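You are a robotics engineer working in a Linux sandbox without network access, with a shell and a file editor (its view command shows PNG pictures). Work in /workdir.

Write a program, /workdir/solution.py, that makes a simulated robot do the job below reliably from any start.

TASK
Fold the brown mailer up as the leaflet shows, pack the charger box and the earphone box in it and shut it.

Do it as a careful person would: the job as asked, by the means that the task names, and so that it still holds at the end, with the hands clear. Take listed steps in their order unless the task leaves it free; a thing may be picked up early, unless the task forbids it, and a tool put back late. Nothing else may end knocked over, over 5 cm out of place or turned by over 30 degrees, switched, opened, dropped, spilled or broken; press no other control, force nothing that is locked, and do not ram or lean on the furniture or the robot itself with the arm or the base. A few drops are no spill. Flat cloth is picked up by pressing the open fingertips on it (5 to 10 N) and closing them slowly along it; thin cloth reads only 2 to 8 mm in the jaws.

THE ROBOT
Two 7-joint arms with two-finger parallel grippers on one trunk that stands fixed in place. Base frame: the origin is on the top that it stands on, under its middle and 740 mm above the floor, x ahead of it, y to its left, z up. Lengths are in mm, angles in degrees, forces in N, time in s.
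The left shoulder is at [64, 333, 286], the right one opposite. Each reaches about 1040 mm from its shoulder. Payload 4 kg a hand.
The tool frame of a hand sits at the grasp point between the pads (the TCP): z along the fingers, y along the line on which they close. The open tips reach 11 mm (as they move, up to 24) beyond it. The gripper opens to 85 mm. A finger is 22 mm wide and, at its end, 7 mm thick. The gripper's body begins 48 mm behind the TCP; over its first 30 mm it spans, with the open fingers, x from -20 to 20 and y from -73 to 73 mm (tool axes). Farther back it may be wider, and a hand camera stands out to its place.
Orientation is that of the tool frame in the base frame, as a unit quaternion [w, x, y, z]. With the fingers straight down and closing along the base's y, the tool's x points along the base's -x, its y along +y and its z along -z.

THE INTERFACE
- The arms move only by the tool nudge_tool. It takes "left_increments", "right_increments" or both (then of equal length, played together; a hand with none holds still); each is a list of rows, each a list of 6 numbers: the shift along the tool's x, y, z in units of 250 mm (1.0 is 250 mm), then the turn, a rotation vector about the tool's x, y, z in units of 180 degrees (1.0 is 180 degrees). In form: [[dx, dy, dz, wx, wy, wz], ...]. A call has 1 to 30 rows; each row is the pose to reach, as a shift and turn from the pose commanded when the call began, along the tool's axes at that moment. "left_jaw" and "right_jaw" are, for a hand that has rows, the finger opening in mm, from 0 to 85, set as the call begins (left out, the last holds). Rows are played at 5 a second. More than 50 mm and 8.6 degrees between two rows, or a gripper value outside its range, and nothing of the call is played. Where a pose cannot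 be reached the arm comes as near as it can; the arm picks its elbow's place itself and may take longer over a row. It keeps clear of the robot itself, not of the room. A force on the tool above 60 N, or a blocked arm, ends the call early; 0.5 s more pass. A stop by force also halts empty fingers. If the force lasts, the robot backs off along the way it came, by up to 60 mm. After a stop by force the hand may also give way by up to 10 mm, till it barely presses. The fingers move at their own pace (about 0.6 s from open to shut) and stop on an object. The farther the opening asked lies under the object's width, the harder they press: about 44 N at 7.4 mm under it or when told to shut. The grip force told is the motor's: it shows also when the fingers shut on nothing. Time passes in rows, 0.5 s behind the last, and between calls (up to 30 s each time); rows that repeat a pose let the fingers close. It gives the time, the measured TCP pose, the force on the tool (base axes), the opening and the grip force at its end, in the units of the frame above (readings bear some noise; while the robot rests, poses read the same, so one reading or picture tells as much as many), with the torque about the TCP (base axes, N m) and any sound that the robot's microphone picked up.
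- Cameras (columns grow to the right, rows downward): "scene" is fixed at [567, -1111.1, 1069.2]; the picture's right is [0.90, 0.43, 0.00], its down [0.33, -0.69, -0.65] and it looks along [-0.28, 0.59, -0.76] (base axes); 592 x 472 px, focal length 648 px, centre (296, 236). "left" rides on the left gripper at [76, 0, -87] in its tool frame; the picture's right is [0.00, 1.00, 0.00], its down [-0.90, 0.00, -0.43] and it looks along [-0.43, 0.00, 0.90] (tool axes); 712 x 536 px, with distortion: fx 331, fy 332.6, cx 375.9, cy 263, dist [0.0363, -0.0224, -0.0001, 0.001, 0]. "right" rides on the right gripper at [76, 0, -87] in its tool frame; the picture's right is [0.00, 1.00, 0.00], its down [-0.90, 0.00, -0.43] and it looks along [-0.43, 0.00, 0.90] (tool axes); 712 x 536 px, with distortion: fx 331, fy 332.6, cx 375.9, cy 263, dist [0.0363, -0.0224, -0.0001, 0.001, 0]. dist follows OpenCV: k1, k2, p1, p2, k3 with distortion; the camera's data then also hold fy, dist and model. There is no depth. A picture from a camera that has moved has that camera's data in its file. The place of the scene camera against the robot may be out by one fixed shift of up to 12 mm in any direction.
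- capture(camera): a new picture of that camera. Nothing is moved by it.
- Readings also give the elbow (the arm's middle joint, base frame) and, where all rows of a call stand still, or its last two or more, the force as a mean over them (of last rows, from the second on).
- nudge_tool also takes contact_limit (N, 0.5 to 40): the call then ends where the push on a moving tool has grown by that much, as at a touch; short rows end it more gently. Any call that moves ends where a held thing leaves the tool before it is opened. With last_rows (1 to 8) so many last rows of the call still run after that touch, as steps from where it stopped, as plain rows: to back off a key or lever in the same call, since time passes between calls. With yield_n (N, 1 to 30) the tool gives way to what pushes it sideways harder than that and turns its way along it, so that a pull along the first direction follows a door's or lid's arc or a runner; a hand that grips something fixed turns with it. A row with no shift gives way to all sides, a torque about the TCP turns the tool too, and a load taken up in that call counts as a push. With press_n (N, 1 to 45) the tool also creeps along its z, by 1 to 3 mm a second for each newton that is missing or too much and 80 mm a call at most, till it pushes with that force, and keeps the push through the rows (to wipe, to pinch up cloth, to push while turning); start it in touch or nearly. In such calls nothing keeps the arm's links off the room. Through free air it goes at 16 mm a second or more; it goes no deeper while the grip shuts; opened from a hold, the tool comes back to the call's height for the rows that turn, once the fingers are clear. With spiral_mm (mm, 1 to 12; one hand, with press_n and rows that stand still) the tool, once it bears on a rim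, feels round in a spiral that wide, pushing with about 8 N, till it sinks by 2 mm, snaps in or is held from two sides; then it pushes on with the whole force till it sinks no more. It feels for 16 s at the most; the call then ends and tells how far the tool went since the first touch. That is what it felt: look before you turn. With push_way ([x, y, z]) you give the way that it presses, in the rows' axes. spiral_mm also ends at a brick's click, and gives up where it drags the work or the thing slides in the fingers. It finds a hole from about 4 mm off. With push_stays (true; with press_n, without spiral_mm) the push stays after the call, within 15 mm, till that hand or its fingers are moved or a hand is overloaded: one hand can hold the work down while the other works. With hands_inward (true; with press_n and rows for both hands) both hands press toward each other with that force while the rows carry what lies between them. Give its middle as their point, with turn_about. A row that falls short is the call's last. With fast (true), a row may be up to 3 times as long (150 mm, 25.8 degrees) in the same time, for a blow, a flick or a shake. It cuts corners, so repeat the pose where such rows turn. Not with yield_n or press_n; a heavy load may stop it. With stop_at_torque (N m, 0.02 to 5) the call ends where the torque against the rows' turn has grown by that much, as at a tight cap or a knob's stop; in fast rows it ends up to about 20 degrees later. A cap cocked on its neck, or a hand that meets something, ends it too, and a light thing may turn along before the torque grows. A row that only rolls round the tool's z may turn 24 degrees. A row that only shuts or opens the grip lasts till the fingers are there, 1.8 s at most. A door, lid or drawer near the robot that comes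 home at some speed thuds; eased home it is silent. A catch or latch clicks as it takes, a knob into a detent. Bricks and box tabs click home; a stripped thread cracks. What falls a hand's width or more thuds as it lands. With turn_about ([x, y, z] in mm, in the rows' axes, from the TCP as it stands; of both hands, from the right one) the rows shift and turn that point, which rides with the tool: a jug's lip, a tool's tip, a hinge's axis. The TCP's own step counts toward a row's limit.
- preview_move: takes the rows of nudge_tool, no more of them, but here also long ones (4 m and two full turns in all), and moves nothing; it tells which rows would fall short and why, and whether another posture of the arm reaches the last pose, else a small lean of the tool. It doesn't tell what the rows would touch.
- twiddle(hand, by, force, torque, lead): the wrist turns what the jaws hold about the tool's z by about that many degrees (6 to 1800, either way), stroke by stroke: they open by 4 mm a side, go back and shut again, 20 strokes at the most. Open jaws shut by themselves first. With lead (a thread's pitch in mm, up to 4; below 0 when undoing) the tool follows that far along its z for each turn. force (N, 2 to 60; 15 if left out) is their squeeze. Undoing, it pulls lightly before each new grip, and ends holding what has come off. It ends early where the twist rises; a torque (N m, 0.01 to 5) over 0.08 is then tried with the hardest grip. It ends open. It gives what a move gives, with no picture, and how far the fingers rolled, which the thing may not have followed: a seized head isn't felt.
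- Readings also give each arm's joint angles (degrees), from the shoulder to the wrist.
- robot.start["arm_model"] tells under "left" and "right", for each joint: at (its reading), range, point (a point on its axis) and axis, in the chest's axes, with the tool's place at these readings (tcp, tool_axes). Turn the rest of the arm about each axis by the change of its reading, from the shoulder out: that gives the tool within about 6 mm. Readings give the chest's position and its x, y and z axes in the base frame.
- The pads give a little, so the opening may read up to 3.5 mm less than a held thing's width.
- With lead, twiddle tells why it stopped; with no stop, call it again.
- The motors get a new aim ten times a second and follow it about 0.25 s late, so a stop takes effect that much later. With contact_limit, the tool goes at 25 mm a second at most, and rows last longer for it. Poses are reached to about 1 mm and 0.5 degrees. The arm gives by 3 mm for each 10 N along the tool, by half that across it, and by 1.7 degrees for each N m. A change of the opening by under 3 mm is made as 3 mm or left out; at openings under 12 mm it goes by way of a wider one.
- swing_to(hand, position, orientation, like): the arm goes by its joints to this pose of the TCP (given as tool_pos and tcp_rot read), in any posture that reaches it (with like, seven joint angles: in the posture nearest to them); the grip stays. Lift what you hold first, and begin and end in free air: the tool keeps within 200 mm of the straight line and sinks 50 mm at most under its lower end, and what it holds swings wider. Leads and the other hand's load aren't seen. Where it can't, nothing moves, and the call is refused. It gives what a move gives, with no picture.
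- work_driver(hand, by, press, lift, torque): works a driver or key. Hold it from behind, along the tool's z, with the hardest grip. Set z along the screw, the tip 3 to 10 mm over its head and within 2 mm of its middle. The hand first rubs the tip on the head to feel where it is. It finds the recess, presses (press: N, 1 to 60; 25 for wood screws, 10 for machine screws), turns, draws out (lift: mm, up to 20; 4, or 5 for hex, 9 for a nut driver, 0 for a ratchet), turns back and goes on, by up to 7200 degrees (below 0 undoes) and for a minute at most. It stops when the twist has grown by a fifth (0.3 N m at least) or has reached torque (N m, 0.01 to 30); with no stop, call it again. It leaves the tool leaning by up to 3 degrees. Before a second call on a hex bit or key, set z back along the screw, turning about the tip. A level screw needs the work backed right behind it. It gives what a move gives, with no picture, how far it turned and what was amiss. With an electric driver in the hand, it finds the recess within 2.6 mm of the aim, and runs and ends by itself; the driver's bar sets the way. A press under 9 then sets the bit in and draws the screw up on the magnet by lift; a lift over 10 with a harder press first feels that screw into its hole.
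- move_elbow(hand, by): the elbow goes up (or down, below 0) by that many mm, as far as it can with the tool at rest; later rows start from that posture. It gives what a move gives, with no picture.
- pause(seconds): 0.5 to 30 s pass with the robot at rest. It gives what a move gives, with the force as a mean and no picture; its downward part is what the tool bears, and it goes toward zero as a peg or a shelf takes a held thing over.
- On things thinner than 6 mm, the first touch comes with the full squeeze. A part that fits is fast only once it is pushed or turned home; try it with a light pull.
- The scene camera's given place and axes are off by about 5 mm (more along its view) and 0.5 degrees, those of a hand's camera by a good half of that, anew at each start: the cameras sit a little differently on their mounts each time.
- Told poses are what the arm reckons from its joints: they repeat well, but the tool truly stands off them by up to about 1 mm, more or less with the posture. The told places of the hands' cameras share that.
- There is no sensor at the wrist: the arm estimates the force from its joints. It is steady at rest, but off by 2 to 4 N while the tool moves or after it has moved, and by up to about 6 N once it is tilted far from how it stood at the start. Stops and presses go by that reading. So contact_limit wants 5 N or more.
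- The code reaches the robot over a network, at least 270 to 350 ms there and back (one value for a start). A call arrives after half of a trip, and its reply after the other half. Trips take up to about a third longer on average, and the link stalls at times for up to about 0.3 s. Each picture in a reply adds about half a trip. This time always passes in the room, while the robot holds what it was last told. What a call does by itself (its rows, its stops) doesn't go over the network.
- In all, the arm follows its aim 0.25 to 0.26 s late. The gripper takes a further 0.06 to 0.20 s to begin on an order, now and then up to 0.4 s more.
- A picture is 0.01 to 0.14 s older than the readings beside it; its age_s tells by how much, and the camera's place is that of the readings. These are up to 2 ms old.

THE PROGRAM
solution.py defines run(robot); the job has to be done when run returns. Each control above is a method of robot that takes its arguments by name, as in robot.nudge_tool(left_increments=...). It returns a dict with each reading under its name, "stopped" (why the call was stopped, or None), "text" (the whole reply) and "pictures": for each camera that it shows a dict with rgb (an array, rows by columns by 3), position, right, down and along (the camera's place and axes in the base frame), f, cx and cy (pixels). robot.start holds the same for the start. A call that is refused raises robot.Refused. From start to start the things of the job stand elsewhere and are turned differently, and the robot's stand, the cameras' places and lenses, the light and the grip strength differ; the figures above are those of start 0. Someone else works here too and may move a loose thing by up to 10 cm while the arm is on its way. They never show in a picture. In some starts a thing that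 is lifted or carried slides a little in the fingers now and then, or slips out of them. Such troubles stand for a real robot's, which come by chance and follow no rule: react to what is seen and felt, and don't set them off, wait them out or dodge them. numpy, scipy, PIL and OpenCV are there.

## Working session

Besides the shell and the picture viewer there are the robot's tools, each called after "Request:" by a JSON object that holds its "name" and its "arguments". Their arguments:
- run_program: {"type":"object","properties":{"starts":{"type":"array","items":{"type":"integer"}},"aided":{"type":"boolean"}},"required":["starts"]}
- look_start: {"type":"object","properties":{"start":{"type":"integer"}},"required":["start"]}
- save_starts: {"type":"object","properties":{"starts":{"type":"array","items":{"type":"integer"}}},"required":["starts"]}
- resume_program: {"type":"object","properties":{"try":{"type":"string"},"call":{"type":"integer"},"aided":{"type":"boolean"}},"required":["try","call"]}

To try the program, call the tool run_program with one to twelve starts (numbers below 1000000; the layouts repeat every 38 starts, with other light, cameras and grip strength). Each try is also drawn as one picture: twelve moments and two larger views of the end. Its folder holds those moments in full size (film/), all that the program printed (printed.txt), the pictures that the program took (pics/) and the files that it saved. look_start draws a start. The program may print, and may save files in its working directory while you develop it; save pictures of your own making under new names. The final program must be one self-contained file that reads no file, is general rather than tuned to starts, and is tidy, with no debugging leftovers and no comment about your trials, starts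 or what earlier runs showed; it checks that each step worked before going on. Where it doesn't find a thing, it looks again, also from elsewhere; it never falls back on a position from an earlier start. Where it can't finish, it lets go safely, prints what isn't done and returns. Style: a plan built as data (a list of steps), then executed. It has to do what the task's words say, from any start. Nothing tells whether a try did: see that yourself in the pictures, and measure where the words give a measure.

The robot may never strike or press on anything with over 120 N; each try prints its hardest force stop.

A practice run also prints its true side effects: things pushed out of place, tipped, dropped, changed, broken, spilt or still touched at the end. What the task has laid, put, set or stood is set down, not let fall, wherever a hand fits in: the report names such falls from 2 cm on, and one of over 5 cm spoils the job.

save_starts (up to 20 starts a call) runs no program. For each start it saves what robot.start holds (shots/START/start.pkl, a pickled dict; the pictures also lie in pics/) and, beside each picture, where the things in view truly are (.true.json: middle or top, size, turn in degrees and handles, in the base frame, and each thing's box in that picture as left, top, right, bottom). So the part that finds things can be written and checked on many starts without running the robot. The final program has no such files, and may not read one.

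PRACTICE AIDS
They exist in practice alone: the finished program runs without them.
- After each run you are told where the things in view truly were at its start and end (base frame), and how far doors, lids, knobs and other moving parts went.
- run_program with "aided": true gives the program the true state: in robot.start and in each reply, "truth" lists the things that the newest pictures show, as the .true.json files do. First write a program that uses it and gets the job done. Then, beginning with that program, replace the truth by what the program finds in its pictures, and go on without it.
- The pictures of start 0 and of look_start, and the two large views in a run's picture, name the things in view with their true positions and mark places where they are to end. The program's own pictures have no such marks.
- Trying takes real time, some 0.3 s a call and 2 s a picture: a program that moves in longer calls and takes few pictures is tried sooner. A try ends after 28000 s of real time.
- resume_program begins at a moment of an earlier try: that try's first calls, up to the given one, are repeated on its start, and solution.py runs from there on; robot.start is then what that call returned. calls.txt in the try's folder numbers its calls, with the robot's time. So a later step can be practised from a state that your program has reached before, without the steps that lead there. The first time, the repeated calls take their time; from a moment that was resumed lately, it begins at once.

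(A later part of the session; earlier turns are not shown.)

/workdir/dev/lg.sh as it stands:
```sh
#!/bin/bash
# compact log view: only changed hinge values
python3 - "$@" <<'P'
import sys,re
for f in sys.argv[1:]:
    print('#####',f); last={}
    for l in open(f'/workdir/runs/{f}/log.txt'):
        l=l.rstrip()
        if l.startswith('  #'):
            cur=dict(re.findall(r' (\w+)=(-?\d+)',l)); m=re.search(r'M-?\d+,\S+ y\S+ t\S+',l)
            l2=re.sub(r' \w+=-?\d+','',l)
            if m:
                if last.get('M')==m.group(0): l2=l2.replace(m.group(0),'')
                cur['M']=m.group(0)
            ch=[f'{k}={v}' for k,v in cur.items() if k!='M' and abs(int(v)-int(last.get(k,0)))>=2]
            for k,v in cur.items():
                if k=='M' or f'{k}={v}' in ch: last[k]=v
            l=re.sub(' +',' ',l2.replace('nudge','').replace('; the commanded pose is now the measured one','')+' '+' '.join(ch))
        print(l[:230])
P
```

```bash
cd /workdir; cat src/p3_steps.py
```

```text
# ---------------------------------------------------------------- the steps of the job
# All poses here are in the mailer's frame.  One hand works, the other holds the card down.

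@dataclass
class Stroke:
    keys: np.ndarray
    step: float = 12.0      # mm a row
    dwell: float = 0.0      # seconds to stay at its end
    bears: float = 0.0      # the force with which it bears on an edge of the card
    toward: float = 0.0     # the heading of that force
    exact: bool = False     # whether to make up at its end for what the arms give way
    tilt: float = 0.0       # by how much the holding hand raises the mailer's right end
    presses: float = 0.0    # the force with which it presses down at its end
    unless: tuple = None    # a panel and an angle: once that is reached, it is left out

    def __post_init__(self):
        self.keys = np.reshape(self.keys, (-1, 7))


@dataclass
class Fold:
    """A step that folds panels: the ways to work it, and where the card may be held."""
    name: str
    ways: list              # each a list of strokes that begins and ends in free air
    holds: np.ndarray
    sets: dict              # the angles at which it leaves its panels
    goal: dict              # for the panels to check: the least angle, and a good one
    passes: list = ()       # angles on the way, of which the holding hand keeps clear
    spare: list = ()        # panels of which the working hand keeps clear
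    line: tuple = None      # the heading of its hardest push, and how far aside it may be held
    slides: float = 0.0     # how far it may draw the mailer forward
    mishaps: list = ()      # angles that it may leave if it goes wrong
    anew: object = None     # makes the step again for the folds that a failed attempt has left

    def prepare(self, before):
        """Work out which ways go with which holds, given the folds made before."""
        self.before, self.after = before, {**before, **self.sets}
        paths = [dense(np.concatenate([s.keys for s in way]), 14, 8) for way in self.ways]
        self.samples = samples_of(paths)
        holding = hand_balls(self.holds)
        coming = hand_balls(np.array([drawn_back(self.holds, by) for by in range(0, 81, 16)]))
        clear = np.min(
            [holding_gap(coming, self.holds, before, PANELS).min(0)]
            + [holding_gap(holding, self.holds, {**before, **angles}, PANELS)
               for angles in (self.sets, *self.passes)], 0)
        self.fits = np.array([mutual_gap(hand_balls(path)[:, None], holding).min(0)
                              for path in paths]) - ARMS_APART
        if self.spare:
            states = before, {**before, "back wall": before["back wall"] - 10}
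            gaps = [[min(hand_gap(hand_balls(path), folds, self.spare).min() for folds in states)]
                    for path in paths]
            self.fits = np.minimum(self.fits, 4 * np.array(gaps) - 6)
        aside = np.zeros(self.fits.shape)
        if self.line:
            offsets = turned(self.holds - np.array([way[1].keys[0] for way in self.ways])[:, None],
                             -self.line[0])[..., 1]
            aside = np.where(pinches(self.holds), 20, 36 * np.abs(offsets) / self.line[1])
        self.fits = np.minimum(self.fits, np.minimum(5 * clear + 5, 4 * (44 - aside)))
        ways, holds = self.fits.max(1) > 0, self.fits.max(0) > 0
        self.ways = [way for way, good in zip(self.ways, ways) if good]
        self.samples, self.holds = self.samples[ways], self.holds[holds]
        self.gain = max(1.0, AMPLE / self.fits.max())   # the best that there is counts as ample
        self.fits = self.gain * self.fits[ways][:, holds]
        self.awkward = 0.05 * (2 * norm(self.samples[..., LEAN_X:JAW]).min(-1)[:, None]
                               + norm(self.holds[:, LEAN_X:JAW]) + aside[ways][:, holds])

    def rooms(self, scene, places):
        return best_ways(scene, self, places)[:, 0]


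ARMS_APART = 14.0
HOLD_FORCE, HOLD_OPENING = 34.0, 44.0
GRIP_HEIGHT, GRIP_OPENING = 26.0, 34.0
FRONT_BEND, FRONT_DWELL = 148.0, 12.0   # a wall bent over this far springs back to upright
BACK_BEND, BACK_DWELL = 151.5, 22.0     # the back wall needs more, for the lid weighs it back


def samples_of(paths):
    """For each path, a few poses that stand for all of it."""
    marks = [hand_balls(path)[:, [0, -1]].reshape(len(path), -1) for path in paths]
    chosen = [[int(path[:, Z].argmin())] for path in paths]
    for _ in range(17):
        gaps = [norm(mark[:, None] - mark[some]).min(1) for mark, some in zip(marks, chosen)]
        if np.mean([gap.max() for gap in gaps]) < 58:
            break
        chosen = [some + [int(gap.argmax())] for gap, some in zip(gaps, chosen)]
    return np.array([path[sorted(some)] for path, some in zip(paths, chosen)])


def pinches(holds):
    return holds[..., JAW] == GRIP_OPENING


def backs(holds):
    return holds[..., JAW] == 0


def holding_gap(balls, holds, folds, names):
    """The gap from a holding hand to the raised panels, but for the one that it holds."""
    raised = [name for name, outline in outlines(folds).items()
              if name in names and outline[:, 2].max() > 8]
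    return np.min([hand_gap(balls, folds, [name])
                   + 99 * (pinches(holds) & (name == "front wall"))
                   + 8 * (backs(holds) & (name == "back wall")) for name in raised]
                  + [np.full(balls.shape[:-2], 99.0)], 0)


def drawn_back(poses, by):
    """The same poses, drawn back along the tool."""
    poses = poses.copy()
    poses[..., :3] += by * hand_axes(poses)[..., 2, :]
    return poses


def holds_at(spots, leans=None, opening=HOLD_OPENING):
    """Poses that set both parted fingertips on the card, with the hand leaning all ways."""
    leans = leans or [(lean, toward) for lean in (0, 16, 30)
                      for toward in range(0, 360 if lean else 180, 30)]
    return np.array([pose(u, v, 8 * sin(lean) - 1, toward + yaw, lean, toward, opening)
                     for u, v in spots for lean, toward in leans for yaw in (0, 180)])


def grips_on(name, spots, leans):
    """Poses that pinch the upright front wall or flap, leaning along it."""
    v = PANELS[name].hinge[1]
    return np.array([pose(u, v, GRIP_HEIGHT, yaw, lean, 0, GRIP_OPENING) for u in spots
                     for lean in leans for yaw in (0, 180)])


def holds_in_tray(s):
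    """Pinches on the front wall, toward one end of the tray."""
    return grips_on("front wall", (0, s * 25, s * 52), s * np.array([-24, -12, 0, 12, 24, 36]))


def tilted(hold, angle):
    """A pinch on the front wall, moved so that it tips the mailer up on one end."""
    rise = (hold[X] + 120 * np.sign(angle)) * sin(angle)
    return shifted(hold, x=-hold[Z] * sin(angle), z=rise) - angle * np.eye(7)[LEAN_X]


def pressing(hand, hold, depth):
    """The pose to ask for so that the arm, giving way by that depth, bears straight down."""
    outward = hold[:2] - SHOULDER[hand][:2]
    return shifted(hold, *(-0.3 * depth * outward / norm(outward)), -depth)


@dataclass
class Blade:
    """The shut fingers set across a crease; they touch the card with their inner edge."""
    origin: tuple           # a point of the crease
    outward: float
    camera_out: bool
    along: float            # lean along the crease

    def at(self, out, z, lean=0.0):
        """The pose with that edge so far out from the crease, the hand leaning outward."""
        tilt = turned(stack(lean, self.along), self.outward)
        key = stack(0, 0, 0, self.outward + (0 if self.camera_out else 180),
                    tilt[..., 0], tilt[..., 1], 0)
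        across = hand_axes(key)[..., 0, :] * (1 if self.camera_out else -1)
        edge = to_base(np.array([*self.origin, self.outward]), stack(out, 0, z))
        tip = edge + 11 * across + UP * 7 * abs(sin(self.along))
        return key * np.ones(tip.shape[:-1] + (1,)) + np.pad(tip, [(0, 0)] * (tip.ndim - 1) + [(0, 4)])

    def on(self, angle, radius, lean=0.0):
        """The pose with that edge on the underside of a panel folded to that angle."""
        return self.at(*underside(angle, radius), lean)


def underside(angle, radius):
    return (radius * cos(angle) + CARD / 2 * sin(angle),
            radius * sin(angle) + CARD / 2 * (1 - cos(angle)))


def blades(origins, outward, alongs=(-20, 0, 20)):
    return [Blade(origin, outward, camera_out, along) for origin in origins
            for camera_out in (True, False) for along in alongs]


def pick_up(name, blade, length, force):
    """Strokes that lift a flat panel by friction, let it sink back and get the fingers under."""
    turn = np.r_[0, 0, 0, 0, 1, 2, 4, np.arange(7, 39, 3.5)]
    clear = length + 10
    return [Stroke([blade.at(clear, 45), blade.at(clear, 10)], 30),
            Stroke([blade.at(clear, -1), blade.at(length, -1)], 4),
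            Stroke(shifted(blade.on(turn, length), z=-1), bears=force, toward=blade.outward + 180,
                   unless=(name, 10)),
            Stroke([blade.at(clear, 16), blade.at(clear, 2), blade.at(length - 3, 2)], 10)]


def crease(name, blade, length, force, most, dwell, lean):
    """Fold a flat panel over to that angle and let it spring back."""
    rising, over = np.arange(20, 91, 10), np.linspace(90, most, 10)
    out, z = underside(rising, length)
    back = np.linspace(most, 80, 6)
    leaning = lambda angle: lean * np.clip((angle - 80) / 50, 0, 1)
    return pick_up(name, blade, length, force) + [
        Stroke(np.r_[blade.at(out - 2, z - 14), blade.on(over, length - 13, leaning(over))],
               12, dwell, exact=True),
        Stroke(np.r_[blade.on(back, length - 13, leaning(back)),
                     [blade.at(length, length - 13), blade.at(length, length + 30)]], 18)]


def crease_step(name, length, force, spots, most, dwell, rest, goal, held):
    panel = PANELS[name]
    origins = [(u, panel.hinge[Y]) for u in spots]
    ways = [crease(name, blade, length, force, most, dwell, lean)
            for blade in blades(origins, panel.outward) for lean in (0, 18)[:1 + (most > 120)]]
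    return Fold(name, ways, holds_at(held), {name: rest}, {name: goal},
                [{name: 120}, {name: most}], line=(panel.outward, 32))


def flap_step():
    return crease_step("flap", 56, 13, (-35, 0, 35), 108, 0, 55, (30, 40),
                       [(u, 145) for u in (-30, 0, 30)])


def front_step():
    step = crease_step("front wall", 62.5, 14, (-60, -32, 32, 60), FRONT_BEND, FRONT_DWELL, 90,
                       (65, 80), [(u, 25) for u in (-60, -30, 0, 30, 60)])
    step.sets.update({f"{side} front ear": -15 for side in SIDES})
    return step


def holds_on_sides():
    """Holds on the flat side panels, beyond the sweep of the wings."""
    return np.concatenate([
        holds_at([(s * 168, 0), (s * 188, 0)], [(0, 0)] + [
            (lean, 90 - 90 * s + turn) for lean in (14, 28) for turn in (-45, 0, 45)], 62)
        for s in SIDES.values()])


def raise_step(folds=FLAT):
    """Draw the lid up by its flap, so that the back wall stays raised."""
    ways, raised = [], folds["back wall"]
    for s, along, yaw in itertools.product(SIDES.values(), (-24, -12, 0, 12), (0, 180)):
        def grip(angle, jaw=0.0):
            lean = -0.25 * np.asarray(angle, float)
            return stack(s * 50, 56.5 + 171.5 * cos(angle) + GRIP_HEIGHT * sin(lean),
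                         171.5 * sin(angle) + GRIP_HEIGHT * cos(lean), yaw, s * along, lean, jaw)
        start, end = grip(raised, GRIP_OPENING), grip(50, GRIP_OPENING)
        edge = shifted(drawn_back(start, 16), y=28)
        ways.append([Stroke([drawn_back(edge, 42), edge, start], 15), Stroke(grip(raised)),
                     Stroke(grip(np.linspace(raised + 8, 98, 11)), 14, 4),
                     Stroke(grip([82, 66, 50]), 20), Stroke(end), Stroke(drawn_back(end, 60), 20)])
    return Fold("lid", ways, holds_on_sides(), {"back wall": 48, "flap": 45}, {"back wall": (30, 36)},
                [{"back wall": 98}], line=(90, 135), anew=raise_step)


def back_step():
    """Get behind the back wall and push it over, lid and all."""
    turn = np.linspace(75, BACK_BEND, 10)
    push, radial = stack(0, -sin(turn), cos(turn)), stack(0, cos(turn), sin(turn))
    ways = []
    for s, along, yaw in itertools.product(SIDES.values(), (-24, -12, 0, 12), (0, 180)):
        arc = stack(0, 0, 0, yaw, s * along, np.interp(turn, (85, BACK_BEND), (34, 10)), 0)
        arc = touching(arc, [s * 72, 56.5, CARD / 2] + 52 * radial, push)
        behind = shifted(arc[0], y=62, z=-26)
        ways.append([Stroke([shifted(behind, y=45, z=45), behind], 25),
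                     Stroke(arc, 12, BACK_DWELL, exact=True),
                     Stroke([*arc[::-1], shifted(arc[0], y=30, z=45)], 16)])
    sets = {"back wall": 90, **{f"{side} back ear": -15 for side in SIDES}}
    return Fold("back wall", ways, holds_on_sides(), sets, {"back wall": (70, 80)},
                [{"back wall": angle} for angle in (70, 110, 130, BACK_BEND)], line=(90, 120))


FINGERS = np.array([(x, y, h) for x in (-11, 11) for y, h in
                    ((7, 0), (-7, 0), (13, 6), (-13, 6), (13, 30), (-13, 30))], float)


def touching(poses, spots, ways):
    """These poses, moved so that the shut fingers push the card that way at those spots."""
    width = (FINGERS @ hand_axes(poses) * ways[..., None, :]).sum(-1).max(-1) + CARD / 2
    poses[..., :3] = spots - ways * width[..., None]
    return poses


def swing_step(name, radius, height, dwell, goal, spare):
    """Push an ear or a wing round its upright crease."""
    hinge = PANELS[name].hinge
    s, e = np.sign(hinge[X]), -1 if "front" in name else 1
    turn = np.r_[0, 0, np.arange(30, 150, 20), 162]
    radius = np.interp(turn, (0, 90), (radius + 7, radius))
    push = stack(-s * sin(turn), -e * cos(turn), 0)
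    spot = stack(hinge[X] + s * radius * cos(turn), e * (56.5 - radius * sin(turn)), height)
    spot[0] -= 34 * push[0]
    out, along = 90 - 90 * s, -90 * e
    swing = lambda share: np.interp(turn, (20, 150), (out, out + share * wrap(along - out)))
    leans = [(0, 0), (18, out), (18, 90), (18, -90), (20, swing(1)), (28, swing(1))]
    arcs = [pose(0 * turn, 0, 0, yaw, lean, toward)
            for yaw in range(0, 360, 45) for lean, toward in leans]
    arcs += [pose(0, 0, 0, swing(roll) + yaw, np.interp(turn, (30, 110), leans), swing(share))
             for leans in ((30, 24), (38, 26), (45, 32)) for share in (0.75, 1)
             for roll in (0.5, 1) for yaw in (-25, 0, 25)]
    ways = []
    for arc in arcs:
        arc = touching(arc, spot, push)
        away = shifted(arc[4], s * 8)
        ways.append([Stroke([drawn_back(arc[0], 65), arc[0]], 30), Stroke(arc, 12, dwell),
                     Stroke([*arc[:4:-1], away, drawn_back(away, 65)], 20)])
    return Fold(name, ways, holds_in_tray(-s), {name: 90}, {name: goal}, spare=spare)


def ear_step(side, end):
    return swing_step(f"{side} {end} ear", 36, {"front": 27, "back": 16}[end], 2, (55, 70),
                      ["lid", "flap", f"{side} wing"])


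def wing_step(side):
    return swing_step(f"{side} wing", 42, 116, 8, (70, 82), ["lid", "flap"])


@dataclass
class Roller:
    """The hand as it works on one side, leaning forward to keep clear of the lid."""
    s: int
    yaw: float
    forward: float

    def shut(self, *path):
        """Poses of the shut fingers: u, z and the lean outward."""
        u, z, out = np.array(path, float).T
        v = np.interp(z, (30, 70), (-6, -26))
        return stack(self.s * u, v, z + 11 * sin(self.forward) - 2, self.yaw, self.s * out,
                     -self.forward, 0)

    def astride(self, *path):
        """Poses of the parted fingers: the outer tip's u and z, the lean, the opening."""
        u, z, out, jaw = np.array(path, float).T
        keys = self.shut(*zip(u - jaw / 2 * cos(out), z + jaw / 2 * sin(out), out))
        return drawn_back(with_jaw(keys, jaw), -shortfall(jaw)[:, None])

    def upright(self):
        """Strokes that push the lid upright by its wing; else the back ear stands too high."""
        beside, behind, pushed = (pose(self.s * u, v, 128, self.yaw, 28, 90 - 90 * self.s)
                                  for u, v in ((205, 110), (120, 126), (120, 47)))
        start = shifted(beside, y=-90)
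        return [Stroke([start, beside, shifted(behind, self.s * 30, 14), behind], 28),
                Stroke(pushed, 14),
                Stroke([shifted(pushed, y=36), shifted(beside, y=-20), start], 26)]

    def crease(self, lean):
        """Get under the side while the other hand tips it up, and bend it over the ears."""
        return self.upright() + [
            Stroke(self.shut((275, 70, lean), (262, 7, lean)), 25),
            Stroke(self.shut((229, 7, lean), (227, 18, lean)), 10, tilt=6.5 * self.s),
            Stroke(self.shut((208, 38, lean), (158, 90, lean), (125, 101, 18), (94, 102, 14),
                             (69, 92, 6), (54, 72, 0), (50, 54, 0), (49, 31, 0), (54, 19, 0)), 12, 3),
            Stroke(self.shut((48, 34, 0), (48, 70, 0), (70, 100, 8), (120, 112, 18),
                             (165, 115, 30)), 22)]

    def lock(self):
        """Squeeze the creased side together and press its tabs into their slots."""
        top = self.shut((94, 80, 0), (94, 69, 0))
        return self.upright() + [
            Stroke(self.astride((189, 98, 35, 53))),
            Stroke(self.astride((151, 43, 35, 53), (128, 48, 30, 53), (112, 48, 22, 53),
                                (102, 46, 12, 53), (101, 25, 0, 53), (101, 11, 0, 53),
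                                (101, 10, 0, 38), (101, 9, 0, 24)), 11),
            Stroke(self.shut((95.5, 8, 0))),
            Stroke(self.astride((110, 9, 0, 30), (110, 82, 0, 30)), 16),
            Stroke(top, 6, presses=34), Stroke(drawn_back(top[-1], 50), 20)]


def side_steps(side):
    """Fold in a side's ears, crease the side and lock it."""
    s, spare = SIDES[side], ["front wall", "lid", "flap"]
    rollers = [Roller(s, yaw, forward) for yaw, forward in ((-90, 14), (-90, 22), (90, 30))]
    outer, top, inner = (f"{side} {part}" for part in ("outer wall", "wall top", "inner wall"))
    return [
        ear_step(side, "back"), ear_step(side, "front"),
        Fold(f"{side} outer wall", [roller.crease(lean) for roller in rollers for lean in (18, 26)],
             holds_in_tray(-s), {outer: 43, top: 50, inner: 27}, {outer: (22, 30)}, spare=spare),
        Fold(f"{side} inner wall", [roller.lock() for roller in rollers],
             holds_in_tray(-s), {outer: 90, top: 93, inner: 86}, {outer: (78, 78)}, spare=spare,
             mishaps=[{outer: 48, top: 45, inner: 60}])]


def shortfall(opening):
    """By how much parted fingertips fall short of shut ones."""
    return 13 * (opening / 85) ** 2.2


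def backstops():
    """Poses that set the shut fingers behind the back wall."""
    leans = [(lean, toward) for lean in (26, 38) for toward in range(30, 151, 30)]
    keys = np.array([pose(u, 0, 0, yaw, *lean) for u in (-50, 0, 50) for lean in leans
                     for yaw in range(0, 360, 45)])
    return touching(keys, stack(keys[:, X], 57, 42), np.array([[0.0, -1.0, 0.0]]))


def on_lid(lid, radius):
    """The v and z of the lid's outer face at that distance from its crease."""
    return stack(56.5 - radius * sin(lid) + CARD / 2 * cos(lid),
                 64.4 + radius * cos(lid) + CARD / 2 * sin(lid))


def shut_step(folds={"lid": 0.0, "flap": 45.0}):
    """Set the fingers astride the lid and its flap, tuck that in and press the lid home."""
    opening, lid, flap = 60.0, min(folds["lid"], 48), folds["flap"]
    lids = np.r_[lid, np.linspace(lid, 54, 7), 59, 66]
    total = lids + np.r_[flap, np.interp(range(7), (0, 1, 3, 6), (flap, 66, 90, 115)), 115, 113]
    outer = stack(cos(total), sin(total))
    front = (on_lid(lids, 109.5) - CARD / 2 * stack(cos(lids), sin(lids))
             + 41 * turned(outer, 90) + CARD / 2 * outer)
    front[0] += 30 * outer[0]
    under = ((on_lid(lids, 0) - front) * stack(cos(lids), sin(lids))).sum(-1)
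    lean = np.maximum(lids - np.degrees(np.arccos(np.clip(under / opening, -1, 1))), -8)
    rear = np.r_[front + opening * stack(cos(lean), sin(lean)),
                 on_lid(np.array([69, 75, 83, 91.5]), np.array([70, 80, 80, 80]))]
    lean = np.r_[lean, 6, 4, 2, 0]
    middle = rear - opening / 2 * stack(cos(lean), sin(lean))
    ways = []
    for u, along, yaw in itertools.product((-40, 0, 40), (-14, 0, 14), (0, 180)):
        keys = stack(u, middle[:, 0], middle[:, 1] + 11 * abs(sin(along)), yaw, along, -lean, opening)
        keys = drawn_back(keys, -shortfall(opening))
        ways.append([Stroke([drawn_back(keys[0], 30), keys[0]], 25), Stroke(keys[1:-6], 10),
                     Stroke(keys[-6:], 7, 15, exact=True), Stroke(shifted(keys[-1], y=-20, z=75), 10)])
    return Fold("shut", ways, backstops(), {"lid": 90, "flap": 90},
                {"lid": (80, 84), "flap": (76, 76)}, line=(90, 30), slides=35,
                mishaps=[{"lid": 20, "flap": 70}, {"lid": 85, "flap": 60}], anew=shut_step)


BOX_OPENING = 74.0
BOX_GRIPS = np.array([stack(along, 0, 5 + 0.3 * abs(side), yaw, lean, side, BOX_OPENING)
                      for along in (0, -14, 14, -27, 27) for lean in (0, -12, 12, -24, 24, -36, 36)
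                      for side in (0, -10, 10) for yaw in (0, 180)])
LEVEL = np.array([1, 1, 1, 1, 1, 0, 1])     # a box that is gripped aslant comes to sit square
LOAD_RADIUS = 11.0


def load_of(name, grip):
    """Points all round a held box, along the hand's axes."""
    half = BOXES[name] / 2 - [7, 7, 0]
    points = np.array([(x, y, 1) for x in np.linspace(-1, 1, 5) for y in (-1, 0, 1)]) * half
    return (points - grip[:3]) @ hand_axes(grip).T


class Pack:
    """A step that sets a box down in the tray, lengthwise from front to back."""
    grips = np.array([pose(along, 0, 5.5, 0, lean, 0, BOX_OPENING)
                      for along, lean in ((0, 25), (-3, 29), (5, 20))])
    anew = None

    def __init__(self, name, u, aside=None):
        self.name, self.u, self.aside = name, u, aside

    def strokes(self, grip):
        """Lower the box, let it go and, if another is to follow, push it aside."""
        width = BOXES[self.name][1]
        down = with_jaw(shifted(placed(np.array([self.u, 0.0, -90.0]), grip), z=CARD), 0)
        over, home = shifted(down, y=-3, z=76), shifted(down, y=6)
        free = with_jaw(home, width + 8)
        way = [Stroke([shifted(over, y=-50, z=6), over], 15),
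               Stroke([shifted(down, y=-3, z=45), shifted(down, z=8), down, home], 7),
               Stroke(free), Stroke(shifted(free, y=-8, z=32), 12)]
        if self.aside:
            start, end = (shifted(down, edge - width / 2 - 13 - self.u, 3)
                          for edge in (self.u - 7, self.aside))
            way += [Stroke([shifted(start, z=26), start, end, shifted(end, -8)], 8)]
        last = way[-1].keys[-1]
        return way + [Stroke([shifted(last, y=-12, z=45), shifted(last, y=-60, z=95)], 20)]

    def prepare(self, before):
        self.before = self.after = before
        paths = [dense(np.concatenate([s.keys for s in self.strokes(grip)]), 14, 8)
                 for grip in self.grips]
        self.samples = samples_of(paths)

    def in_tray(self, scene, places):
        """At each place of the mailer, the room that each hand has in the tray with each grip."""
        rooms = np.array([scene.reach(hand, placed(places[:, None, None], self.samples))[1].min(-1)
                          for hand in HANDS]).swapaxes(0, 1)
        lying = lying_room(scene, places, card_points(self.before))
        return np.minimum(rooms, np.minimum(2 * lying + 6, AMPLE)[:, None, None]) - [0, 1, 2]

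    def rooms(self, scene, places):
        rooms = in_chunks(lambda some: self.in_tray(scene, some), places, 500)
        if self.name in scene.boxes:
            taking = np.array([packing_room(scene, hand, self.name).max(0) for hand in HANDS])
            rooms = np.minimum(rooms, taking) if taking.max() > 0 else rooms
        return rooms.max((1, 2))


def make_plan(scene):
    """The steps of the job.  First comes whichever edge is easier to raise: it is the handle."""
    edges = [flap_step(), front_step()]
    for step in edges:
        step.prepare(FLAT)
    flap, front = (plan_shove(scene, step)[0] for step in edges)
    steps = [
        *([front_step(), flap_step()] if front < flap else [flap_step(), front_step()]),
        raise_step(), back_step(), *side_steps("right"), *side_steps("left"),
        wing_step("left"), wing_step("right"),
        Pack("charger box", 24, aside=48), Pack("earphone box", -26),
        shut_step()]
    folds = FLAT
    for step in steps:
        step.prepare(folds)
        folds = step.after
    return steps
```

```bash
cd /workdir; dev/lg.sh 049_start119 | cut -c1-230 | grep -v "   box \|at call" | awk '/== front/ {p=1} p' | head -150
```

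```text
== front wall
   parks earphone box right [-27.   0.   8. 180.  12. -10.  74.] [  80. -600.    0.]
 #20 71s L6 g85.2 l[1 0 0] r[-2 1 3] lag[ 0.6 0.3 -1.3] 
 #21 74s L6 g85.2 l[0 0 2] r[-2 1 2] 
 #22 78s R18 g74.0 l[0 1 2] r[-1 1 2] 
 #23 83s R20 g74.0 l[0 1 2] r[0 1 1] 
 #24 87s R14 g74.0 l[0 1 2] r[0 1 1] lag[-0.8 -0.9 0.7] 
 #25 89s move_ l[0 0 2] r[0 3 1] right hand out of reach, approached as far as the arm can: row 1 
   found earphone box [ 12.1 223.7  42.9] err [-0.9 -0.3 -0.1] z,tilt [9. 0.] in mailer [257.2 144.1]
 #27 92s R8 g74.0 l[0 0 2] r[0 3 2] 
 #28 94s R1 g50.4 l[0 0 2] r[0 2 2] 
 #29 96s R5 g50.4 l[0 0 2] r[0 3 0] 
 #30 101s R20 g50.4 l[0 1 2] r[-2 2 0] 
 #31 103s R7 g50.4 l[0 0 2] r[-1 3 1] lag[0.1 0.6 2.4] 
 #32 105s R7 g50.4 l[0 0 2] r[-1 3 1] 
 #33 108s move_ l[0 1 2] r[0 2 0] right hand out of reach, approached as far as the arm can: row 1 
 #34 113s R20 g50.4 l[0 0 3] r[0 2 1] 
 #35 114s R3 g50.4 l[0 0 3] r[0 2 1] 
 #36 116s move_ l[0 0 3] r[-2 3 0] right hand out of reach, approached as far as the arm can: row 1 
   in hand [-1.1 -0.3  2.   0.   0.6  0.   0. ] [0.7 0.5 2.1 0.6 1.7 1.  0. ] 0.86
   held err [-0.5  0.5 -0.7] tilt 10.0
 #38 119s R7 g50.4 l[0 0 3] r[-2 4 10] lag[-0.7 0.2 -3.2] 
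 #39 121s R1 g74.0 l[0 1 3] r[-1 3 1] lag[-0.7 -0.1 -3.3] 
 #40 123s R3 g74.0 l[0 0 3] r[0 4 1] 
   parks charger box right [ 0.  0.  5.  0. 36.  0. 74.] [ 240. -640. -150.]
 #41 129s R13 g74.0 l[0 0 3] r[-2 1 0] 
 #42 134s R19 g74.0 l[0 0 3] r[-1 4 1] 
 #43 135s move_ l[0 0 3] r[-2 3 2] right hand out of reach, approached as far as the arm can: row 1 
   found charger box [ 182.5 -379.8   41.7] err [ 2.5  1.2 -0.3] z,tilt [10.  0.] in mailer [-353.3   -1.7]
HALT the charger box has been moved
 #45 138s R8 g74.0 l[0 0 3] r[-1 2 2] lag[ 0.3 -0.2 -1.5] 
 #46 140s move_ l[0 0 3] r[-2 2 3] right hand out of reach, approached as far as the arm can: row 1 
   view right [242.  -25.7 146.6   0.2  30.1  -0.3  74. ]
   see [47, 48] 0.4s 0.85 n389 lead84 err [-0.3  1.  -0.2]
   parks charger box right [ 0.  0.  5.  0. 36.  0. 74.] [ 240. -640. -150.]
 #49 149s R9 g74.0 l[0 0 3] r[0 4 2] 
   found charger box [ 169.7 -391.6   41.6] err [-10.3 -10.6  -0.4] z,tilt [10.  0.] in mailer [-353.3   -1.7]
HALT the charger box has been moved
 #51 153s R9 g74.0 l[0 0 3] r[-1 0 2] lag[ 1.4 -1. -0.3] 
   view right [240.9 -24.3 145.9   0.2  29.9   0.4  74. ]
   see [52, 53] 0.4s 0.85 n387 lead89 err [-0.1  0.9 -0.2]
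   parks charger box right [14.  0.  5.  0. 36.  0. 74.] [ 240. -640. -150.]
 #54 162s R9 g74.0 l[0 0 3] r[-1 4 1] lag[0.9 0.7 2. ] 
   found charger box [ 182.1 -380.6   41.7] err [ 2.1  0.4 -0.3] z,tilt [10.  0.] in mailer [-353.3   -1.7]
HALT the charger box has been moved
 #56 166s R9 g74.0 l[0 0 3] r[-1 4 1] lag[ 1.5 -0.9 1.3] 
   view right [241.  -24.5 144.2   0.1  30.    0.5  74. ]
   see [57, 58] 0.6s 0.84 n386 lead78 err [-0.   0.8 -0.2]
   parks charger box right [ 0.  0.  5.  0. 36.  0. 74.] [ 240. -640. -150.]
 #59 177s R9 g74.0 l[0 0 3] r[0 3 1] 
   found charger box [ 182.2 -380.4   41.8] err [ 2.2  0.6 -0.2] z,tilt [10.  0.] in mailer [-353.3   -1.7]
 #61 180s R8 g74.0 l[0 0 3] r[-1 4 0] 
 #62 182s R1 g52.0 l[0 0 3] r[0 4 0] 
 #63 184s R5 g52.0 l[0 0 3] r[0 2 0] lag[-0.9 -1.2 0.4] 
 #64 187s R11 g52.0 l[0 0 3] r[-1 4 0] lag[-1.3 -1.5 -0.9] 
 #65 192s R19 g52.0 l[0 0 3] r[0 4 2] 
   in hand [4.2 0.3 1.5 0.1 0.  0.1 0. ] [1.4 0.6 0.5 0.8 0.4 0.8 0. ] 0.88
   held err [ 1.8  1.2 -0.3] tilt 0.0
 #67 195s R7 g52.0 l[0 0 3] r[0 2 2] 
 #68 197s R1 g74.0 l[0 0 3] r[-1 2 2] 
 #69 198s R3 g74.0 l[0 0 3] r[0 3 -1] 
 room 16.6 right hold [-60.  25.   3. 120. -15.  26.  44.] way [ -60. -140.   -1.  -90.    0.    0.    0.]
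 #70 201s L9 g44.4 l[0 1 0] r[0 4 0] lag[-1.1 0.3 0.8] 
 #71 203s L5 g44.4 l[0 2 0] r[0 4 0] 
 #72 205s move_ l[0 1 2] r[0 4 0] left hand out of reach, approached as far as the arm can: row 1 
 #73 209s L11 g44.4 l[2 2 2] r[0 3 0] lag[ 0.4 -1.2 0.8] 
 #74 211s L5 g44.4 l[0 2 3] r[0 3 0] 
 #75 214s L6 g46.4 l[-3 2 22] r[0 3 0] lag[ 1.3 2.8 -10.8] 
 #76 216s L3 g46.4 l[-3 2 36] r[0 3 0] lag[ 1.2 4.3 -16.8] 
 #77 218s R6 g0.0 l[-3 2 36] r[-1 3 1] lag[ 1.2 1.3 -0.3] 
 #78 221s R5 g0.0 l[-3 2 36] r[-1 2 1] 
 #79 224s R12 g0.0 l[-3 2 36] r[-1 2 3] 
 #80 226s move_ l[-3 2 36] r[0 2 2] right hand out of reach, approached as far as the arm can: row 1 
   see [81, 82, 83] 0.1s 0.79 n300 lead99 err [ 0.4  0.  -0.2]
 work
 #84 230s R3 g0.0 l[-3 2 36] r[-1 1 1] 
 #85 232s R6 g0.0 l[-3 2 36] r[0 3 0] 
 #86 236s R17 g0.0 l[-3 3 36] r[10 1 4] lag[ 2.3 -1.3 -3.6] F=41
   edge beyond 2.2 [-2.3  1.3  3.6]
 #87 238s R4 g0.0 l[-4 3 36] r[-2 2 1] lag[6.6 1.1 3.3] F=15
 #88 240s R7 g0.0 l[-3 2 36] r[0 2 1] 
 #89 244s R18 g0.0 l[-3 2 36] r[5 2 13] lag[-2.4 -1. -4.2] F=141 Lfe=-11 Rfe=-11
   short 4.9
 #90 246s R1 g0.0 l[-3 2 36] r[5 0 16] lag[-2.9 -1. -5.1] F=145 Lfe=-23 Rfe=-23
   short 1.0
 #91 247s R1 g0.0 l[-3 2 36] r[5 0 15] lag[-2.7 -0.9 -4.5] F=147 Lfe=-29 Rfe=-29
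   short -0.6
 #92 260s pause l[-4 2 36] r[3 1 10] F=150 Lfe=-41 Rfe=-41
 #93 263s R12 g0.0 l[-3 2 36] r[-1 2 1] F=89 Lfe=-21 Rfe=-21
 #94 266s R5 g0.0 l[-3 2 36] r[0 2 1] lag[ 1.7 -0.5 0.5] 
 #95 268s move_ l[-3 2 36] r[0 2 0] right hand out of reach, approached as far as the arm can: row 1 
   view right [241.7 -25.8 145.4   0.1  29.9   0.1   0. ]
   see [96, 97] 0.6s 0.79 n385 lead61 err [-0.5  0.2 -0. ]
== flap
   drag left [  0.  -56.5  26.  180.    0.    0.   34. ] [ 160. -160.  240.]
 #98 271s L6 g43.6 l[0 2 0] r[0 2 0] stopped in row 4 (left hand): the held thing left the tool 
 #99 273s L3 g43.6 l[1 3 1] r[0 2 0] 
 #100 275s R6 g0.0 l[1 3 1] r[-1 1 1] 
 #101 278s L10 g33.6 l[-3 1 0] r[-1 1 2] 
 #102 280s L5 g33.6 l[0 0 3] r[-1 1 2] 
 #103 282s L1 g2.9 l[0 0 3] r[-1 1 2] M165,-28,2 y92 t0 
 #104 283s R3 g0.0 l[-1 1 2] r[-2 4 1] 
 #105 289s L26 g2.9 l[0 1 1] r[-1 4 1] M160,-160,2 y-125 t0 
 #106 290s L1 g2.9 l[0 2 1] r[-1 4 1] M160,-161,2 y-120 t0 
   see [107, 108] 0.1s 0.71 n215 lead99 err [-1.   0.9 -0.2]
 room 28.1 right hold [ 30. 145.   3. 270.  -0. -30.  44.] way [  0.  305.9   1.4  90.  -20.    0.    0. ]
 #109 293s L1 g34.0 l[0 2 1] r[-1 4 1] 
 #110 295s L6 g34.0 l[1 2 0] r[-1 4 1] 
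 #111 300s L20 g43.9 l[0 2 0] r[-1 4 1] 
 #112 305s L18 g43.9 l[0 2 0] r[-1 4 1] 
 #113 306s L5 g43.9 l[0 2 0] r[-1 4 1] 
 #114 309s L6 g45.6 l[-2 10 19] r[-1 4 1] lag[ 1.9 1.2 -11.4] 
 #115 311s L3 g45.1 l[-2 10 28] r[-1 4 1] lag[ 1.1 3. -18. ] 
 #116 312s L2 g45.6 l[-2 10 31] r[-1 4 1] lag[ 0.8 4.3 -21.5] 
 #117 315s R5 g0.0 l[-2 10 31] r[-2 2 0] lag[-0.6 1.7 -0.3] 
   see [118, 119, 120] 0.1s 0.71 n290 lead99 err [-0.6 -0.4 -0.1]
 work
 #121 318s R3 g0.0 l[-2 10 31] r[0 3 2] 
 #122 320s R6 g0.0 l[-2 10 31] r[2 0 2] lag[-1.7 0.5 -0.2] 
 #123 324s R17 g0.0 l[-2 10 31] r[8 -2 2] lag[ 1.5 -1.8 -2.6] T=41
   edge beyond 2.2 [-1.5  1.8  2.6]
 #124 326s R4 g0.0 l[-2 10 31] r[-2 5 0] lag[ 5.2 -1.6 2.7] T=16
 #125 328s R6 g0.0 l[-2 10 31] r[4 1 0] lag[-2.3 0.5 -1. ] 
 #126 333s R18 g0.0 l[-2 10 31] r[2 1 0] lag[-1.5 0.1 -0.3] T=105
   short 1.4
 #127 334s R1 g0.0 l[-2 10 31] r[2 2 1] M160,-162,2 y-120 t0 lag[-1.6 0.2 -0.2] T=107
   short 0.1
 #128 337s R12 g0.0 l[-2 10 31] r[-1 3 -1] T=56
 #129 339s R6 g0.0 l[-2 10 31] r[-2 2 0] 
   view right [ 391.3 -283.8  134.6   -0.    29.8    0.     0. ]
   see [130, 131] 0.6s 0.69 n368 lead37 err [-1.6  1.  -0.2]
== lid
 room 29.8 right hold [-168.     0.     2.8  180.   -28.     0.    62. ] way [-50. 228.  26. 180.   0.  -0.   0.]
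 #132 343s L6 g42.8 l[1 2 0] r[-1 2 0] M160,-161,2 y-120 t0 stopped in row 4 (left hand): the held thing left the tool 
 #133 344s L3 g43.2 l[0 2 0] r[-1 2 0] 
 #134 349s L20 g61.9 l[-1 1 0] r[-1 2 0] 
 #135 354s L18 g61.9 l[-1 -1 1] r[-1 2 0] 
 #136 356s L5 g61.9 l[0 1 0] r[-1 2 0] 
 #137 358s L6 g64.0 l[0 2 22] r[-1 2 0] lag[-1.8 -0.6 -7.6] 
 #138 360s L2 g65.2 l[1 1 29] r[-1 2 0] lag[ -1.9 0.7 -11.2] 
 #139 362s R10 g34.0 l[1 1 31] r[1 1 1] 
   see [140, 141, 142] 0.2s 0.72 n255 lead99 err [-1.9 -0.5  0.1]
 work
 #143 367s R7 g34.4 l[1 1 31] r[0 1 2] M159,-161,2 y-120 t0 lag[-1.1 0.6 -0.5] T=74
 #144 368s R1 g2.9 l[1 1 31] r[1 0 2] lag[-1.7 0.6 -0.6] T=90
 #145 373s R22 g2.9 l[1 1 31] r[0 4 6] M158,-161,2 y-120 t0 lag[ 0.2 -0.5 -1.3] B=92 Lid=8 T=14
 #146 378s pause l[1 1 31] r[0 4 6] 
 #147 381s R9 g2.9 l[1 1 31] r[0 2 4] lag[-0.6 0.9 -1.2] B=48 Lid=2 T=52
 #148 383s R1 g34.0 l[1 1 31] r[-1 4 0] lag[-0.3 0.9 -1.6] T=43
 #149 384s R4 g34.0 l[1 1 31] r[-1 3 0] 
```

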